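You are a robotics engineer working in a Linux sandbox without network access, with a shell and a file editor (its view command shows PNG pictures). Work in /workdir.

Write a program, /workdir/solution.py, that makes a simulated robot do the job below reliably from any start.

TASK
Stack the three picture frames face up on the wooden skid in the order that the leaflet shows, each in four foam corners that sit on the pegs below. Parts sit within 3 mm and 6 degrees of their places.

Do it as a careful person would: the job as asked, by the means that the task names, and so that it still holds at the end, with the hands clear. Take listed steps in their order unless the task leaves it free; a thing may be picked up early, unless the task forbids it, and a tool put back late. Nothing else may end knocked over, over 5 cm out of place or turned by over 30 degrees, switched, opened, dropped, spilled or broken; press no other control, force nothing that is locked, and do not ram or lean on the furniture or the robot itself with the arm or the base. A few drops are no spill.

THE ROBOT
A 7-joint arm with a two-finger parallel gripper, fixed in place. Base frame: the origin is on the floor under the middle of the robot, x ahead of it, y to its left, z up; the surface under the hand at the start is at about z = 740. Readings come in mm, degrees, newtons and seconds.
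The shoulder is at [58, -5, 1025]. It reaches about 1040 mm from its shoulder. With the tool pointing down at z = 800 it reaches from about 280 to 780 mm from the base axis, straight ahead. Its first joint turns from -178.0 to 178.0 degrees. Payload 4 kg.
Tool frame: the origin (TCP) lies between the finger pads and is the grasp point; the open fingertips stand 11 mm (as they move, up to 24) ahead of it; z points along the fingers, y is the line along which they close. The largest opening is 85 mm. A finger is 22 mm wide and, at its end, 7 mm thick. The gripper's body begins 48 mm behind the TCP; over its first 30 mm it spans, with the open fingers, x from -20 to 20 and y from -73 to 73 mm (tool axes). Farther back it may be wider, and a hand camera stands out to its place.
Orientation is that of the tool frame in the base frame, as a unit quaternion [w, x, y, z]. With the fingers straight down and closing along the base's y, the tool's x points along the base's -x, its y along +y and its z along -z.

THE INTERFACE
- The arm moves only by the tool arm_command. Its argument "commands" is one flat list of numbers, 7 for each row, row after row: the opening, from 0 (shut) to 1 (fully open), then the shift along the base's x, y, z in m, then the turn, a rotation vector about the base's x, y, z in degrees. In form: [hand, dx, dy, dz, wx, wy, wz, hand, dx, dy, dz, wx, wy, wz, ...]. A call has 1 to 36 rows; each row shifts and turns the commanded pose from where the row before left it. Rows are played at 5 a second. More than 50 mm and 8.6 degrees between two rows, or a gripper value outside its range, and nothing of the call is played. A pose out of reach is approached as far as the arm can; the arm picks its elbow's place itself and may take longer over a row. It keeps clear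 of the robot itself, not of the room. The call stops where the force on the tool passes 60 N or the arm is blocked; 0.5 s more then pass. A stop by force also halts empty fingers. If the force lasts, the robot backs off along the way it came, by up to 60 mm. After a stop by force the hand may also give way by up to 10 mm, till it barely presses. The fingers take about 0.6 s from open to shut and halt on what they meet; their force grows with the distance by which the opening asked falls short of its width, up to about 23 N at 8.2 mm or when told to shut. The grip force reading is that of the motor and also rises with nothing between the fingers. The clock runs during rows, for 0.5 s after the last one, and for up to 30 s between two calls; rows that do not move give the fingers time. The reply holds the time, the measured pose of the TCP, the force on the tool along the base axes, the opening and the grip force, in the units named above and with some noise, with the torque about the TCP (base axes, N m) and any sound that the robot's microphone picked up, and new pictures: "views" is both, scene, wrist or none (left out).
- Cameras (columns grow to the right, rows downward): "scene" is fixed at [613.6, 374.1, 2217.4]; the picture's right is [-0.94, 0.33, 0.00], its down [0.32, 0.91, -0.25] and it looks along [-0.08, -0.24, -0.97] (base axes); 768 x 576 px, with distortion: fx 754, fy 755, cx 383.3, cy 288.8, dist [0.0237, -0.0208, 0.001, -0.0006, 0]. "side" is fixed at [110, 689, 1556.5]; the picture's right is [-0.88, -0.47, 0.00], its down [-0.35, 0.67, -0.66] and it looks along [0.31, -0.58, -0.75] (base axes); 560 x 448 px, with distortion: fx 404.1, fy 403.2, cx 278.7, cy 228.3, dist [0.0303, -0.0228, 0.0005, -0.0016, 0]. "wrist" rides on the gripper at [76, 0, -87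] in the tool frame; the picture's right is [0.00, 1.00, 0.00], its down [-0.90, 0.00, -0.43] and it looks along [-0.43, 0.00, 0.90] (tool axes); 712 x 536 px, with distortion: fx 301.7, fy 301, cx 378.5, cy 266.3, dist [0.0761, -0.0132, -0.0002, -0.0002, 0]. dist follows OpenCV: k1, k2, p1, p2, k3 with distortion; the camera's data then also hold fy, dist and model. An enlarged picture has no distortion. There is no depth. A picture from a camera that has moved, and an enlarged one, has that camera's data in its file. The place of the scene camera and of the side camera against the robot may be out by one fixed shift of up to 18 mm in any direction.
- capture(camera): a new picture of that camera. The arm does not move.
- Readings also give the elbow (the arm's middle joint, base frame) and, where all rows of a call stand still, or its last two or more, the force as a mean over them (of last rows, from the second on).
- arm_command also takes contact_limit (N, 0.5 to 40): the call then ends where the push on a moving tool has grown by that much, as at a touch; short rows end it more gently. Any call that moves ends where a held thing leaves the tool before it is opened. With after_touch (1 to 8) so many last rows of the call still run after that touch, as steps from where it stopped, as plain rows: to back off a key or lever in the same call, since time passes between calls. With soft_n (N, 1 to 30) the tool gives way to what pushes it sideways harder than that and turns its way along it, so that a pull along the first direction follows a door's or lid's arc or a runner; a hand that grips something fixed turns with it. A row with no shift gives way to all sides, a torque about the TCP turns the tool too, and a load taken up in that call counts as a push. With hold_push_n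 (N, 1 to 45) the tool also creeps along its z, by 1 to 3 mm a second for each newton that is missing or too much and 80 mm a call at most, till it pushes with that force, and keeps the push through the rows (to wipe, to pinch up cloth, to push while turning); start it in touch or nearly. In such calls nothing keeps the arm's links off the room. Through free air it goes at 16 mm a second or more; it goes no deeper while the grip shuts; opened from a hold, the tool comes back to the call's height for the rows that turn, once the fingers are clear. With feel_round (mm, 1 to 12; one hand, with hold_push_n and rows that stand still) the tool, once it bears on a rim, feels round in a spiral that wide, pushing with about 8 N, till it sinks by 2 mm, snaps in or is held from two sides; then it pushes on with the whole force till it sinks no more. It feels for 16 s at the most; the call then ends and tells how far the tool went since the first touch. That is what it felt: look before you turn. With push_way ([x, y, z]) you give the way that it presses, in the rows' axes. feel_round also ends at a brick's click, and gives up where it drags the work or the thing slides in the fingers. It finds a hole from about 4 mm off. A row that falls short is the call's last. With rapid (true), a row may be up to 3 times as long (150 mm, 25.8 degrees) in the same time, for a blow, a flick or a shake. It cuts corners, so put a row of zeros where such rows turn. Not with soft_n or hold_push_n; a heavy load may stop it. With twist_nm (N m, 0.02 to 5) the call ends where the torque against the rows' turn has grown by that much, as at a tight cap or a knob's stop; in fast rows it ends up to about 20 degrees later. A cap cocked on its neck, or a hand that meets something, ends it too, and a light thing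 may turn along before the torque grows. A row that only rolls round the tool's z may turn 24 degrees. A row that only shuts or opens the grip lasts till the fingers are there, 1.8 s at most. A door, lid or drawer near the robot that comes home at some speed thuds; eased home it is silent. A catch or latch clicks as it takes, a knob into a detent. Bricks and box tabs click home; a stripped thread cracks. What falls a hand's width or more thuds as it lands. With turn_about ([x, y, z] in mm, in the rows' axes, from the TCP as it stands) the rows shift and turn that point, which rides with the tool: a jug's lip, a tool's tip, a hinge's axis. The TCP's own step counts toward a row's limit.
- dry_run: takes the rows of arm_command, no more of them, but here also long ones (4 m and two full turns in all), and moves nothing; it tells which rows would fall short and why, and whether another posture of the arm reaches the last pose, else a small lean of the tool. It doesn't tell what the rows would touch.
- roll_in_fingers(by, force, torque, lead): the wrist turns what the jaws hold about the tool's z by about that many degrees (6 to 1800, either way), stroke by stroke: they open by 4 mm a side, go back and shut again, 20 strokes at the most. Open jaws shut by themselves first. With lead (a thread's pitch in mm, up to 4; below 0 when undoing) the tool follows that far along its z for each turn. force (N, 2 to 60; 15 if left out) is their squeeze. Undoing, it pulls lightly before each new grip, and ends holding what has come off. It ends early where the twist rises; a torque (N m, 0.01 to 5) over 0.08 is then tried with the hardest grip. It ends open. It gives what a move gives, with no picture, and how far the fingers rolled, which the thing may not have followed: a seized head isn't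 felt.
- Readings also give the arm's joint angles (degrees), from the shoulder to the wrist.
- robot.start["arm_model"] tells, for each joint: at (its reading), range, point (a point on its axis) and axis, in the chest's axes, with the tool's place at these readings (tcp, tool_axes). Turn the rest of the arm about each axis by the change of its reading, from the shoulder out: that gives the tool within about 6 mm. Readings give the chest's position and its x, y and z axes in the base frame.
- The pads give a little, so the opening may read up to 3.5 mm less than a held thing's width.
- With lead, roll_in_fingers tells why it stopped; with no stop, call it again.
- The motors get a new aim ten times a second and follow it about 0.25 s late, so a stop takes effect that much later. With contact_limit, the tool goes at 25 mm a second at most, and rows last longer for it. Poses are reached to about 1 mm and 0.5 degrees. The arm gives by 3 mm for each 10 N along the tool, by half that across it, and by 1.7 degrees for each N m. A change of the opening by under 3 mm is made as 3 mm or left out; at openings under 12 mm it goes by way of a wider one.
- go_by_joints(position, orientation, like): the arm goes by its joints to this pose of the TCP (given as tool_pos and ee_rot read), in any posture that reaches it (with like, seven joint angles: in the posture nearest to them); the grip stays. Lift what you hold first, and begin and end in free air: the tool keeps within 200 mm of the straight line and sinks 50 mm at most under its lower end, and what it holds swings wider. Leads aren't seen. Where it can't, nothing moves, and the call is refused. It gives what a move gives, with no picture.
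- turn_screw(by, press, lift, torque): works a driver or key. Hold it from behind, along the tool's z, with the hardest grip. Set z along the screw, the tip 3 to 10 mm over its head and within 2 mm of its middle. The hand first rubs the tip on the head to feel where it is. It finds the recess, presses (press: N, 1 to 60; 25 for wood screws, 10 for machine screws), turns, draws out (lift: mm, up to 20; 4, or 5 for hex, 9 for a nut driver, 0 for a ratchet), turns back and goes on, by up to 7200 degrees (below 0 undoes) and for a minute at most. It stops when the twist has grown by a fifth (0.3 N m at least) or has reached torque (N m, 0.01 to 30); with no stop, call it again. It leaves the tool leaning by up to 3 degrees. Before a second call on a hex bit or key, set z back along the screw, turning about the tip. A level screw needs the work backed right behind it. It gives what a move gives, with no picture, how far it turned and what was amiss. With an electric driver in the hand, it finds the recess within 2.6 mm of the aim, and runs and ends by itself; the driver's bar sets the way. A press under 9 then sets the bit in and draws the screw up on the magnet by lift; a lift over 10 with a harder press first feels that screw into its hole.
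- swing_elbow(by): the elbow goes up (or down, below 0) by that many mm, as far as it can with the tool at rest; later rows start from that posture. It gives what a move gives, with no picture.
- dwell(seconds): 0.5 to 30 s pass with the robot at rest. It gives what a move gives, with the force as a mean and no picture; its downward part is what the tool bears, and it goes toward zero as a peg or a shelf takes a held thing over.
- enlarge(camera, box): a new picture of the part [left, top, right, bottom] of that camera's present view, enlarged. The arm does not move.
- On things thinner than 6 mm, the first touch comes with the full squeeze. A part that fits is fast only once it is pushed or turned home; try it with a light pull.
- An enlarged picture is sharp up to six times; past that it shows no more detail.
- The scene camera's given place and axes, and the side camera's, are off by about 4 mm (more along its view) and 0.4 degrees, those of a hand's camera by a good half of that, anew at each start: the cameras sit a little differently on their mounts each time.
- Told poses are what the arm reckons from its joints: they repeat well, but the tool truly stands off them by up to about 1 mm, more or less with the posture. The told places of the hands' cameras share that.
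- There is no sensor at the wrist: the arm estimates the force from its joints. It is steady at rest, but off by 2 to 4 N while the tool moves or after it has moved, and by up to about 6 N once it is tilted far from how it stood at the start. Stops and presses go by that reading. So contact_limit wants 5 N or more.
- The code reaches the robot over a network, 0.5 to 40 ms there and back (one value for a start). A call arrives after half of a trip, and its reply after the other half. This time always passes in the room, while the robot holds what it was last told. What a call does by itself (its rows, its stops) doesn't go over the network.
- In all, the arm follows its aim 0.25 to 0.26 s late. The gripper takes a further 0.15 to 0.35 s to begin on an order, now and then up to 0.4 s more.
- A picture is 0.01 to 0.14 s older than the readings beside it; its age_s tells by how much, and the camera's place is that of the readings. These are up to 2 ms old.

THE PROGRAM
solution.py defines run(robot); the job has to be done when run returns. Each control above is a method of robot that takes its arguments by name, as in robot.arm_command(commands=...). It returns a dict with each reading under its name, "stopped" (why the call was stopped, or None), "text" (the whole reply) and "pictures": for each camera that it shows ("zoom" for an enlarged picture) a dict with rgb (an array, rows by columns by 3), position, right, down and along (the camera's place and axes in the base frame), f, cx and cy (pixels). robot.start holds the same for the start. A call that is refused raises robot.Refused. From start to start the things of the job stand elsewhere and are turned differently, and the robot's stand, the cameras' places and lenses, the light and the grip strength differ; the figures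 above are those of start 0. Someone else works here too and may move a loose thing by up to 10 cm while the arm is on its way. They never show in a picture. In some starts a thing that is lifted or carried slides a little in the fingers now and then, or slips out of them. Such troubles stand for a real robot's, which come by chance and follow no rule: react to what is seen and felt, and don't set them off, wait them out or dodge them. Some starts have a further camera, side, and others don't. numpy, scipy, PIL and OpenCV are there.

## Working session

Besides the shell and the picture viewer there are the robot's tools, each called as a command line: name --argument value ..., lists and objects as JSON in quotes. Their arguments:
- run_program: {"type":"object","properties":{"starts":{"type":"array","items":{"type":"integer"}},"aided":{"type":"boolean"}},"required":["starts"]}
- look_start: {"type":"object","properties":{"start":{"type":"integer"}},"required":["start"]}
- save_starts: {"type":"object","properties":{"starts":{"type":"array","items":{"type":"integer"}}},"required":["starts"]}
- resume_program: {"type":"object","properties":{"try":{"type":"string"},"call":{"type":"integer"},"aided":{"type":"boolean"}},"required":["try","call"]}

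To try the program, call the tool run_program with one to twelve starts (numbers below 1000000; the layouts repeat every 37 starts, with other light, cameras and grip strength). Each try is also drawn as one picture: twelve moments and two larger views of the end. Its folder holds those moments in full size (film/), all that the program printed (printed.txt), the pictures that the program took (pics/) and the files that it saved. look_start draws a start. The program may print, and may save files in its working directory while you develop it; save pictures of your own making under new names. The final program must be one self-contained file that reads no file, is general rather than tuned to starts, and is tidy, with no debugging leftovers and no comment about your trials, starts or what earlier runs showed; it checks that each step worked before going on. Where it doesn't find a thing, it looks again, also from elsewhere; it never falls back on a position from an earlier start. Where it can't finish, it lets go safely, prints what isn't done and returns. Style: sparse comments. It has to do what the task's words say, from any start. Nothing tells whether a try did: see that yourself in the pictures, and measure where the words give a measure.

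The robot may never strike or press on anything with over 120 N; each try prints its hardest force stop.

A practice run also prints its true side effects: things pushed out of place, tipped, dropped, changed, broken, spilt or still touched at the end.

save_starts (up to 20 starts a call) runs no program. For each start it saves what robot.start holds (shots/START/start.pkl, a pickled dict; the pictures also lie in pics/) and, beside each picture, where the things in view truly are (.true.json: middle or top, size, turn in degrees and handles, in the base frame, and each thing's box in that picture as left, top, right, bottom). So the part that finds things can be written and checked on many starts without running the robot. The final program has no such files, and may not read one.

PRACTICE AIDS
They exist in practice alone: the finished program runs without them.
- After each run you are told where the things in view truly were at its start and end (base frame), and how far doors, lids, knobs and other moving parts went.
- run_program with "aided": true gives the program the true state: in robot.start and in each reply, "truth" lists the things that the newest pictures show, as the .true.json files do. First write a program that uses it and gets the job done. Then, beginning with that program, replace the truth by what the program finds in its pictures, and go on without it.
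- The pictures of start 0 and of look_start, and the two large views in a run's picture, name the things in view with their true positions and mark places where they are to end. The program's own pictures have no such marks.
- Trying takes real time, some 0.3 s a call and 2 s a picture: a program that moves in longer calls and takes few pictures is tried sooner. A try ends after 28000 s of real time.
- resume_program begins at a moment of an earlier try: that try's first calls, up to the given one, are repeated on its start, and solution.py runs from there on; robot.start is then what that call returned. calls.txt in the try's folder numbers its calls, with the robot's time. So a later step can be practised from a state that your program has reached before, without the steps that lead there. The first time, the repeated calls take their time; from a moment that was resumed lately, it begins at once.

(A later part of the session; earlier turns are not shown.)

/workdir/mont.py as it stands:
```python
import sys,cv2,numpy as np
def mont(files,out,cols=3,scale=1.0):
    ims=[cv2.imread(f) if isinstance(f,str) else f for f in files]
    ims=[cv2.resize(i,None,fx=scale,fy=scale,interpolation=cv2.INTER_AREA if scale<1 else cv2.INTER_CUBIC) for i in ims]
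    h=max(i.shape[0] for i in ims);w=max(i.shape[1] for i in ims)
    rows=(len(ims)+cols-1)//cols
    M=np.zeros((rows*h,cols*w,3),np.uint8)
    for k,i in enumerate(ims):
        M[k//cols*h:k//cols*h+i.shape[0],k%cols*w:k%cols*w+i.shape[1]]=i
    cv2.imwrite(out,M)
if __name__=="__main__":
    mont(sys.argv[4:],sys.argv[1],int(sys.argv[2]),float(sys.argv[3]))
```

```bash
cd /workdir/runs/003_start0; ls; cut -c1-230 printed.txt; cd /workdir; cat > pm.py <<'E'
import sys,pickle,cv2
from mont import mont
ims=[]
for f in sys.argv[4:]:
    i=pickle.load(open(f,'rb'))['rgb'][:,:,::-1].copy() if f.endswith('pkl') else cv2.imread(f)
    cv2.putText(i,f.split('/')[-1],(5,20),0,.7,(255,0,255),2); ims.append(i)
mont(ims,sys.argv[1],int(sys.argv[2]),float(sys.argv[3]))
E
D=$(dirname $(find runs/003_start0 -name 'corner_00.pkl')); python3 pm.py v/a.png 3 .8 $D/corner* $D/under* $D/hand*; python3 pm.py v/b.png 3 .8 $D/pre* $D/held* $D/fheld* $D/side*; python3 pm.py v/c.png 3 .8 $D/black* $D/gold* $D/red* $(ls $D/skid*|head -4|tail -3)
```

```text
black_24.pkl
black_25.pkl
black_26.pkl
calls.txt
corner_00.pkl
corner_01.pkl
corner_02.pkl
corner_03.pkl
corner_04.pkl
fheld_34.pkl
fheld_35.pkl
film
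film.png
gold_27.pkl
gold_28.pkl
gold_29.pkl
hand_14.pkl
hand_15.pkl
held_06.pkl
held_07.pkl
held_10.pkl
held_11.pkl
held_16.pkl
pics
pre_05.pkl
pre_09.pkl
pre_33.pkl
printed.txt
red_30.pkl
red_31.pkl
red_32.pkl
side_08.pkl
side_36.pkl
skid_17.pkl
skid_18.pkl
skid_19.pkl
skid_20.pkl
skid_21.pkl
skid_22.pkl
skid_23.pkl
solution.py
under_12.pkl
under_13.pkl
[ 492 -450  950] 2.2 [491.4, -450.1, 950.2] [0.003, -0.382, 0.924, 0.0] F [-0.4, 1.9, -1.2] [-0.1, 1.3, -0.44] op 85.1 0.1 [-41.8, 47.9, 11.8, 51.1, -9.1, 81.7, -83.9] None {}
[ 547.4 -437.3  843.5] 3.9 [547.7, -436.9, 843.7] [-0.202, -0.376, 0.901, -0.083] F [0.7, 1.5, 0.6] [1.2, 1.81, 0.32] op 85.1 0.0 [-23.3, 63.7, 23.1, 44.7, 4.3, 78.4, -100.9] None {}
[ 495.1 -488.1  874.2] 6.0 [495.3, -488.5, 873.7] [0.114, -0.464, 0.876, 0.065] F [0.2, -1.1, 1.0] [0.5, -0.91, 1.15] op 85.1 0.1 [-54.3, 61.6, 2.5, 38.0, -16.1, 86.6, -66.7] None {}
[ 487.7 -489.   874.2] 10.8 [488.5, -487.2, 874.6] [-0.076, 0.798, -0.589, -0.1] F [-0.4, 2.5, 0.7] None op 85.1 0.0 [-50.1, 77.0, 65.0, 1.9, -70.5, 115.6, -22.9] None {}
[ 496.2 -492.4  874.3] 11.8 [487.6, -486.6, 873.4] [-0.075, 0.809, -0.573, -0.103] F [0.0, 2.1, 1.2] None op 85.1 0.1 [-50.2, 77.3, 65.0, 1.1, -70.3, 115.9, -21.2] None {}
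[ 484.3 -506.8  873.3] 16.7 [484.3, -507.0, 873.8] [0.044, 0.862, 0.5, -0.072] F [-0.4, 1.8, 2.7] [-0.35, 1.95, 2.34] op 85.1 0.1 [-21.7, 79.4, 102.7, 53.9, -82.1, 99.1, 138.6] None {}
[ 495.2 -509.7  820. ] 19.5 [495.1, -509.3, 819.2] [0.0, 0.636, 0.772, -0.002] F [1.7, 1.1, 1.0] [1.22, 1.04, 0.91] op 61.9 0.0 [-29.8, 72.3, 69.8, 47.6, -63.3, 87.7, 174.7] None {}
[ 495.2 -509.7  760. ] 21.6 [495.0, -509.5, 760.0] [0.0, 0.636, 0.772, -0.002] F [-0.8, 2.2, 1.5] [-0.64, 2.06, 1.47] op 61.9 0.1 [-29.8, 75.6, 64.9, 50.1, -62.4, 81.0, 175.4] None {}
grip 23.8 [495.0, -509.5, 761.5] [0.0, 0.636, 0.772, -0.001] F [-1.1, 2.3, 3.4] [-0.98, 2.35, 2.28] op 46.8 22.7 [-29.8, 75.4, 64.8, 50.3, -62.3, 80.9, 175.6] None {}
[ 495.2 -509.7  820. ] 25.1 [495.2, -509.4, 819.6] [0.0, 0.636, 0.772, -0.001] F [-1.0, 0.3, 0.7] [-1.44, 0.73, 1.07] op 46.8 22.1 [-30.6, 70.8, 64.9, 47.7, -58.9, 85.6, 173.7] None {}
[ 495.2 -509.7  755. ] 28.5 [495.4, -510.1, 761.5] [0.0, 0.636, 0.772, -0.001] F [-0.5, 0.2, 1.0] None op 46.8 23.1 [-30.3, 74.8, 62.7, 50.0, -60.4, 80.1, 174.9] stopped in row 14: the force on the tool changed by as much as was a
clock: 28.5
tool_pos: [495.4, -510.1, 761.5]
ee_rot: [0.0, 0.636, 0.772, -0.001]
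contact_force: [-0.5, 0.2, 1.0]
wrist_torque: [-0.12, -0.07, 0.13]
opening: 46.8
grip_force: 23.1
joint angles: [-30.3, 74.8, 62.7, 50.0, -60.4, 80.1, 174.9]
elbow: [406.9, -213.1, 1129.9]
joints allow a turn about the tool's z of: [350.0, 0.0]
chest position: [-0.1, -0.1, 1025.0]
chest axes: [[1.0, 0.0, 0.0], [0.0, 1.0, 0.0], [0.0, 0.0, 1.0]]
stopped in row 14: the force on the tool changed by as much as was asked; the commanded pose now lies on the row's line, as far along as the tool got
grip 30.0 [495.5, -510.1, 761.5] [0.0, 0.636, 0.772, -0.001] F [-0.5, 0.2, 1.0] [-0.48, 0.17, 1.1] op 62.4 0.2 [-30.3, 74.8, 62.7, 50.0, -60.4, 80.1, 174.9] None {}
[ 495.2 -509.7  820. ] 31.3 [495.9, -509.6, 819.7] [0.0, 0.636, 0.772, -0.001] F [-0.9, 1.7, 0.4] [-0.65, 1.8, 0.83] op 62.4 0.1 [-30.6, 70.7, 64.5, 47.5, -58.6, 85.5, 173.5] None {}
[ 507.2 -481.9  829. ] 32.4 [506.5, -481.7, 829.2] [0.0, 0.637, 0.771, 0.0] F [-2.2, 0.9, -0.9] [-1.61, 1.47, -0.64] op 30.5 0.1 [-26.7, 68.5, 64.4, 52.1, -57.4, 84.6, 173.2] None {}
[ 507.2 -481.9  779. ] 35.5 [507.6, -481.9, 777.9] [0.0, 0.637, 0.771, 0.0] F [-0.3, 1.2, 0.6] [-0.17, 1.14, 0.49] op 30.5 0.1 [-26.4, 72.4, 63.1, 54.1, -59.6, 80.1, 174.4] None {}
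grip 37.5 [507.6, -481.9, 778.0] [0.0, 0.637, 0.771, 0.0] F [-0.2, 1.1, 0.9] [-0.27, 1.2, 0.7] op 14.8 23.0 [-26.4, 72.4, 63.1, 54.0, -59.5, 80.1, 174.3] None {}
[ 507.2 -481.9  839. ] 38.8 [507.2, -482.3, 839.6] [0.0, 0.637, 0.771, 0.0] F [-0.1, 0.8, 0.6] [0.08, 1.09, 1.02] op 14.8 23.0 [-26.9, 68.2, 65.2, 51.0, -57.6, 86.1, 172.8] None {}
[ 492 -300  950] 42.3 [491.8, -299.6, 950.0] [0.0, 1.0, 0.004, -0.001] F [-1.0, 2.5, 0.3] [-1.17, 2.81, 0.16] op 14.8 22.3 [2.8, 58.5, 89.1, 79.5, -58.8, 94.8, 78.3] None {}
[ 492.1 -299.6  950. ] 43.4 [491.8, -299.7, 949.9] [0.0, 1.0, 0.004, -0.001] F [-1.1, 2.6, 0.2] [-1.08, 2.56, 0.24] op 14.8 22.6 [2.8, 58.5, 89.1, 79.5, -58.8, 94.7, 78.3] None {}
[ 492.1 -299.7  949.9] 44.5 [492.6, -299.9, 949.6] [0.0, 1.0, 0.004, -0.001] F [-1.0, 2.2, -0.1] [-1.0, 2.24, -0.04] op 14.8 22.6 [2.7, 58.6, 89.1, 79.3, -58.8, 94.8, 78.2] None {}
[ 492.1 -299.9  949.6] 45.6 [491.6, -299.7, 949.9] [0.0, 1.0, 0.004, -0.001] F [-1.5, 2.2, -0.1] [-1.41, 2.17, -0.15] op 14.8 22.8 [2.8, 58.5, 89.1, 79.5, -58.7, 94.7, 78.3] None {}
[ 491.6 -299.2  949.9] 46.7 [491.6, -299.7, 949.8] [0.0, 1.0, 0.004, -0.001] F [-1.4, 2.2, -0.2] [-1.48, 2.15, -0.2] op 14.8 22.9 [2.8, 58.5, 89.1, 79.6, -58.7, 94.7, 78.3] None {}
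[ 491.6 -300.   949.8] 47.9 [491.6, -299.7, 949.8] [0.0, 1.0, 0.004, -0.001] F [-1.5, 2.2, -0.3] [-1.51, 2.15, -0.21] op 14.8 22.7 [2.8, 58.5, 89.1, 79.6, -58.7, 94.7, 78.3] None {}
[ 491.6 -299.7  949.3] 49.0 [491.6, -299.7, 949.8] [0.0, 1.0, 0.004, -0.001] F [-1.5, 2.2, -0.2] [-1.49, 2.17, -0.19] op 14.3 22.8 [2.8, 58.5, 89.1, 79.6, -58.7, 94.7, 78.3] None {}
[ 491.6 -299.7  950.8] 50.1 [491.6, -299.7, 949.8] [0.0, 1.0, 0.004, -0.001] F [-1.5, 2.2, -0.2] [-1.51, 2.18, -0.2] op 14.3 22.3 [2.8, 58.5, 89.1, 79.6, -58.7, 94.7, 78.3] None {}
[ 491.6 -299.7  949.8] 51.2 [491.6, -299.7, 949.8] [0.0, 1.0, 0.004, -0.001] F [-1.6, 2.2, -0.2] [-1.52, 2.16, -0.17] op 14.3 22.6 [2.8, 58.5, 89.1, 79.6, -58.7, 94.7, 78.3] None {}
[ 492    0 1100] 54.9 [491.8, -0.3, 1100.3] [-0.354, 0.613, 0.611, 0.355] F [-0.7, 3.2, 2.1] [-0.68, 3.61, 2.1] op 14.3 23.0 [-19.3, 32.4, 21.0, 83.0, -55.4, 109.7, 133.3] None {}
[ 492  150 1250] 57.6 [491.7, 150.0, 1249.5] [0.643, -0.298, -0.299, -0.639] F [-2.8, 5.9, -1.8] [-2.45, 6.39, -1.32] op 14.3 22.5 [-37.4, 52.7, -40.6, 106.7, -87.5, 101.9, 145.8] None {}
[ 492    0 1100] 60.4 [491.6, -0.1, 1100.6] [-0.35, 0.612, 0.613, 0.356] F [0.8, 1.8, 1.1] [0.47, 1.63, 0.95] op 14.3 22.8 [-43.6, 33.0, -19.0, 82.2, -42.4, 96.1, 122.0] None {}
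[ 492 -300  950] 64.1 [491.7, -300.0, 949.4] [-0.001, 1.0, 0.001, 0.001] F [0.1, 0.6, 0.8] [0.08, 0.42, 0.84] op 14.3 23.2 [-25.7, 33.9, 15.9, 78.4, -9.6, 68.9, 42.6] None {}
[ 507.2 -481.9  839. ] 67.6 [507.6, -482.1, 838.4] [-0.001, 0.637, 0.771, -0.003] F [-0.6, 0.1, 0.8] [-0.92, -0.09, 0.63] op 14.3 22.3 [-49.7, 58.9, -7.1, 49.1, 6.7, 72.4, 144.8] None {}
[ 507.2 -481.9  774. ] 71.0 [507.9, -482.2, 778.1] [0.0, 0.637, 0.771, 0.0] F [-1.0, 1.3, 0.9] [-2.39, 2.93, 6.93] op 14.3 23.2 [-49.9, 62.8, -7.2, 52.1, 7.1, 65.5, 144.4] stopped in row 15: the force on the tool changed by as muc
grip 72.7 [507.9, -482.1, 778.1] [-0.001, 0.637, 0.771, 0.0] F [-1.1, 1.2, 0.5] [-1.0, 1.19, 0.68] op 29.7 0.1 [-49.9, 62.8, -7.2, 52.1, 7.1, 65.5, 144.4] None {}
[ 507.2 -481.9  939. ] 74.7 [507.3, -482.0, 939.0] [0.0, 0.638, 0.77, 0.0] F [-1.0, 2.0, -0.4] [-1.08, 2.16, 0.08] op 29.7 0.0 [-49.7, 55.2, -8.3, 38.3, 6.8, 86.8, 145.3] None {}
grip 76.8 [507.3, -482.0, 938.9] [0.0, 0.638, 0.77, 0.0] F [-0.9, 2.1, -0.4] [-0.96, 2.09, -0.44] op 85.1 0.1 [-49.7, 55.2, -8.3, 38.3, 6.8, 86.8, 145.3] None {}
[469.1 -80.2 928.4] 79.9 [468.5, -80.9, 927.5] [-0.152, 0.689, 0.692, 0.153] F [1.4, -0.4, 0.3] [1.65, 0.54, 0.37] op 85.1 0.0 [-40.2, 30.7, -19.0, 96.2, -14.6, 65.1, 120.6] None {}
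[371.8  16.9 928.4] 84.0 [371.7, 16.5, 928.9] [0.001, 0.976, 0.0, 0.217] F [0.3, 0.8, 1.3] [0.77, 0.79, 1.66] op 85.1 0.2 [-28.3, -3.4, -31.0, 141.4, -1.2, 16.5, -1.9] None {}
[468.9 114.2 928.4] 88.5 [469.0, 113.3, 929.2] [-0.154, -0.689, 0.691, -0.153] F [0.6, 1.6, -2.1] [0.98, 1.61, -1.87] op 85.1 0.2 [12.1, 34.5, -29.3, 92.3, 36.2, 77.8, -144.0] None {}
[468.9 -12.9 952.9] 90.6 [468.7, -12.0, 952.7] [-0.092, 0.702, -0.701, -0.09] F [-0.3, 0.9, -0.2] [-0.08, 0.77, 0.32] op 85.1 0.0 [-43.4, 27.6, -44.3, 99.7, 4.7, 60.3, -89.8] None {}
[455.1  30.7 954.2] 92.7 [455.8, 30.1, 954.7] [0.0, 0.924, -0.382, -0.004] F [-0.1, 0.6, -0.2] [-0.34, 0.98, 0.12] op 85.1 0.0 [-32.2, 26.2, -51.2, 101.7, 22.4, 63.3, -71.5] None {}
[498.9  16.9 952.9] 94.8 [498.4, 16.9, 952.8] [-0.001, 0.991, -0.002, -0.131] F [0.8, 1.7, 0.7] [0.59, 1.96, 0.76] op 85.1 0.0 [-27.7, 45.4, -57.3, 79.0, 30.4, 88.8, -29.9] None {}
[469.1  46.9 952.9] 98.2 [469.8, 47.4, 952.5] [0.091, 0.7, 0.702, -0.092] F [1.0, 3.4, 0.2] [0.75, 2.92, 0.08] op 85.1 0.1 [-26.6, 46.3, -78.3, 97.2, 53.8, 89.6, 28.7] None {}
[382.2 151.9 859.8] 100.3 [381.6, 151.7, 860.7] [-0.183, 0.683, 0.683, 0.183] F [0.0, 1.0, 2.9] [-0.08, 1.48, 2.29] op 85.1 0.0 [-49.5, 65.2, -88.3, 126.1, 59.0, 46.0, 22.3] None {}
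[382.2 254.6 896.1] 102.4 [382.8, 253.9, 895.5] [0.092, 0.702, 0.701, -0.09] F [0.1, 1.8, -0.8] [0.06, 1.8, -0.52] op 85.1 0.1 [8.4, 49.8, -67.6, 95.6, 49.7, 84.2, 1.8] None {}
[374.6 248.5 896.1] 105.5 [374.8, 248.7, 896.4] [0.131, 0.085, 0.988, -0.012] F [-0.2, 1.1, 1.3] [-0.26, 0.87, 1.12] op 85.1 0.0 [-2.0, 52.6, -87.0, 115.9, 69.9, 79.8, 59.5] None {}
[380.2 338.9 859.8] 108.9 [379.5, 338.7, 861.1] [-0.183, 0.685, 0.682, 0.181] F [-0.5, 1.5, 2.8] [-0.36, 1.54, 2.74] op 85.1 0.1 [-15.8, 60.1, -79.6, 117.4, 69.6, 38.7, -6.3] None {}
[380.2 441.6 896.1] 111.0 [380.3, 441.3, 895.7] [0.09, 0.701, 0.702, -0.089] F [-0.9, 1.1, -0.1] [-0.74, 0.98, -0.1] op 85.1 0.1 [35.4, 62.1, -63.1, 60.3, 53.4, 97.9, 3.4] None {}
[372.6 435.5 896.1] 114.0 [372.4, 435.3, 895.7] [0.132, 0.086, 0.987, -0.012] F [-1.9, -0.2, -0.8] [-1.39, -0.12, -0.57] op 85.1 0.1 [26.9, 59.2, -75.8, 86.5, 71.4, 86.6, 61.9] None {}
[567.2 295.9 859.8] 117.3 [566.4, 295.3, 859.2] [-0.183, 0.684, 0.682, 0.184] F [-0.2, 1.0, -0.1] [0.07, 1.23, -0.11] op 85.1 0.0 [-19.5, 73.4, -83.1, 86.3, 58.6, 57.6, 29.7] None {}
[567.2 398.6 896.1] 119.6 [567.1, 399.5, 895.8] [0.092, 0.701, 0.701, -0.093] F [-0.8, 0.6, -1.7] [-1.05, 0.55, -1.1] op 85.1 0.1 [35.2, 71.8, -57.7, 23.1, 62.7, 107.3, 37.2] None {}
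[559.6 392.5 896.1] 122.7 [560.0, 392.2, 896.4] [0.13, 0.087, 0.988, -0.013] F [0.2, 2.6, 0.3] [0.34, 2.55, 0.19] op 85.1 0.0 [17.0, 63.3, -71.0, 67.1, 73.1, 84.5, 90.5] None {}
[384.6 197.1 871. ] 127.9 [383.3, 196.8, 871.0] [0.002, 1.0, 0.026, 0.001] F [-1.6, 2.0, -0.2] [-1.56, 1.83, 0.07] op 45.1 0.0 [-6.9, 35.3, -55.8, 112.9, 37.6, 52.0, -65.7] None {}
[384.6 197.1 771. ] 133.0 [385.0, 196.9, 769.9] [0.0, 1.0, 0.026, -0.004] F [-0.2, 0.6, 2.4] [-0.28, 0.7, 2.22] op 45.1 0.1 [1.6, 45.4, -42.9, 117.5, 51.0, 38.2, -76.2] None {}
grip 134.7 [385.1, 196.9, 770.0] [0.0, 1.0, 0.026, -0.004] F [-1.2, 0.3, 2.1] [-0.83, 0.43, 2.32] op 22.1 22.9 [1.7, 45.3, -42.9, 117.5, 51.1, 38.3, -76.2] None {}
[384.6 197.1 831. ] 136.0 [384.9, 197.7, 831.5] [0.002, 1.0, 0.027, 0.001] F [-0.9, 0.5, 2.1] [-1.13, 0.49, 3.0] op 22.1 22.8 [-3.5, 39.2, -51.3, 115.2, 43.1, 46.7, -70.2] None {}
[384.6 197.1 766. ] 139.6 [385.1, 197.4, 770.0] [-0.001, 1.0, 0.026, 0.002] F [-1.1, 0.6, 1.9] None op 22.1 22.4 [1.6, 45.2, -43.2, 118.1, 52.5, 37.8, -77.8] stopped in row 15: the force on the tool changed by as much as was asked
grip 141.3 [385.2, 197.4, 770.0] [-0.001, 1.0, 0.026, 0.003] F [-0.8, 0.5, 1.2] [-0.83, 0.56, 1.27] op 45.1 0.1 [1.6, 45.2, -43.2, 118.1, 52.6, 37.8, -77.8] None {}
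[384.6 197.1 871. ] 142.8 [384.7, 197.6, 871.2] [0.001, 1.0, 0.027, -0.001] F [0.6, 1.0, 0.4] [0.21, 1.08, 0.83] op 45.1 0.0 [-7.2, 35.9, -56.4, 112.4, 37.9, 52.7, -65.7] None {}
[500 200 790] 144.5 [499.9, 199.6, 789.7] [0.001, 1.0, 0.027, -0.002] F [-1.1, 2.1, 0.9] [-0.54, 2.09, 0.72] op 85.1 0.0 [-3.2, 52.2, -46.8, 96.6, 46.3, 52.8, -59.4] None {}
grip 145.6 [499.8, 199.6, 789.7] [0.001, 1.0, 0.027, -0.002] F [-1.2, 2.0, 0.9] [-1.12, 2.01, 0.94] op 85.1 0.1 [-3.2, 52.2, -46.8, 96.6, 46.4, 52.7, -59.4] None {}
touch[500 200 740] 150.1 [499.9, 199.6, 756.4] [-0.001, 1.0, 0.027, -0.001] F [-2.0, 1.6, 3.6] None op 85.1 0.9 [-2.2, 55.2, -44.6, 97.7, 49.6, 49.0, -61.8] stopped in row 20: the force on the tool changed by as much as was asked;
[500 200 790] 151.2 [499.4, 199.7, 789.6] [0.001, 1.0, 0.027, 0.004] F [0.1, 1.3, 0.5] [-0.25, 1.12, 1.08] op 62.4 0.0 [-3.0, 51.8, -46.4, 97.2, 46.7, 52.0, -59.9] None {}
grip 152.3 [499.4, 199.7, 789.4] [0.001, 1.0, 0.027, 0.003] F [0.2, 1.2, 0.5] [0.17, 1.25, 0.55] op 62.4 0.0 [-3.0, 51.8, -46.4, 97.2, 46.7, 52.0, -59.9] None {}
touch[500 200 740] 156.3 [499.8, 199.9, 763.9] [-0.003, 1.0, 0.028, 0.003] F [-2.1, 2.3, 1.4] None op 62.4 0.2 [-2.2, 53.9, -44.2, 98.1, 48.5, 48.5, -60.9] stopped in row 17: the force on the tool changed by as much as was asked; 
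[500 200 790] 157.4 [499.9, 199.6, 789.2] [0.004, 1.0, 0.025, -0.002] F [-1.3, 3.2, -1.8] [-1.72, 3.07, -1.01] op 48.4 0.1 [-2.4, 51.8, -45.6, 96.4, 45.5, 52.5, -59.1] None {}
grip 158.5 [499.8, 199.6, 789.1] [0.004, 1.0, 0.025, -0.002] F [-1.4, 3.1, -1.7] [-1.35, 3.17, -1.83] op 48.4 0.0 [-2.4, 51.8, -45.6, 96.4, 45.5, 52.5, -59.1] None {}
touch[500 200 740] 161.6 [500.3, 200.2, 767.3] [0.004, 1.0, 0.025, -0.002] F [-0.5, 0.8, -0.6] None op 48.4 0.1 [-1.3, 53.6, -43.6, 97.0, 47.0, 49.9, -60.2] stopped in row 13: the force on the tool changed by as much as was asked;
[500 200 790] 162.7 [499.7, 199.6, 790.1] [0.0, 1.0, 0.025, 0.0] F [-0.3, 0.2, -0.2] [-0.4, 0.39, 0.26] op 30.5 0.0 [-2.5, 51.3, -45.2, 96.9, 44.9, 51.6, -58.6] None {}
grip 163.8 [499.6, 199.6, 789.9] [0.0, 1.0, 0.025, 0.0] F [-0.3, 0.3, -0.2] [-0.3, 0.28, -0.13] op 30.5 0.0 [-2.5, 51.3, -45.2, 96.9, 44.9, 51.6, -58.6] None {}
touch[500 200 740] 166.9 [500.1, 200.2, 769.2] [0.0, 1.0, 0.025, -0.001] F [0.0, 1.2, 1.6] None op 30.5 0.0 [-1.5, 53.1, -43.2, 97.4, 46.3, 49.1, -59.5] stopped in row 13: the force on the tool changed by as much as was asked; the
[500 200 790] 168.0 [500.1, 199.6, 790.2] [-0.003, 1.0, 0.028, 0.002] F [-0.2, 2.1, -0.8] [-0.12, 1.72, -0.12] op 14.3 0.1 [-2.5, 51.0, -44.6, 97.1, 44.5, 50.9, -57.8] None {}
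grip 169.1 [500.0, 199.6, 790.2] [-0.003, 1.0, 0.028, 0.002] F [-0.3, 2.0, -0.7] [-0.25, 2.04, -0.79] op 14.3 0.1 [-2.5, 51.0, -44.6, 97.1, 44.5, 50.9, -57.8] None {}
touch[500 200 740] 172.3 [499.9, 199.8, 770.3] [-0.003, 1.0, 0.028, 0.001] F [0.4, 2.5, 1.7] None op 14.3 0.0 [-1.4, 52.6, -42.7, 97.7, 45.8, 48.4, -58.9] stopped in row 13: the force on the tool changed by as much as was asked; t
[500 200 790] 173.4 [500.0, 199.5, 789.9] [0.002, 1.0, 0.024, -0.001] F [-0.6, 2.1, -1.0] [-0.49, 2.09, -0.46] op 0.0 16.6 [-1.7, 50.8, -43.7, 96.8, 43.7, 51.1, -57.9] None {}
grip 174.5 [500.0, 199.5, 789.8] [0.002, 1.0, 0.024, -0.001] F [-0.5, 2.2, -1.0] [-0.53, 2.11, -0.95] op 0.0 16.4 [-1.7, 50.8, -43.7, 96.8, 43.7, 51.1, -57.9] None {}
touch[500 200 740] 177.5 [499.9, 199.4, 769.9] [0.002, 1.0, 0.024, -0.001] F [-2.0, 1.5, 1.0] None op 0.0 16.1 [-0.7, 52.5, -41.9, 97.3, 45.1, 48.7, -58.8] stopped in row 13: the force on the tool changed by as much as was asked; 
[500 200 890] 179.2 [499.9, 200.2, 890.4] [-0.002, 1.0, 0.028, 0.0] F [0.9, 0.5, 0.3] [0.77, 0.75, 1.13] op 0.0 16.6 [-5.2, 42.6, -50.3, 91.4, 35.5, 63.1, -50.9] None {}
```

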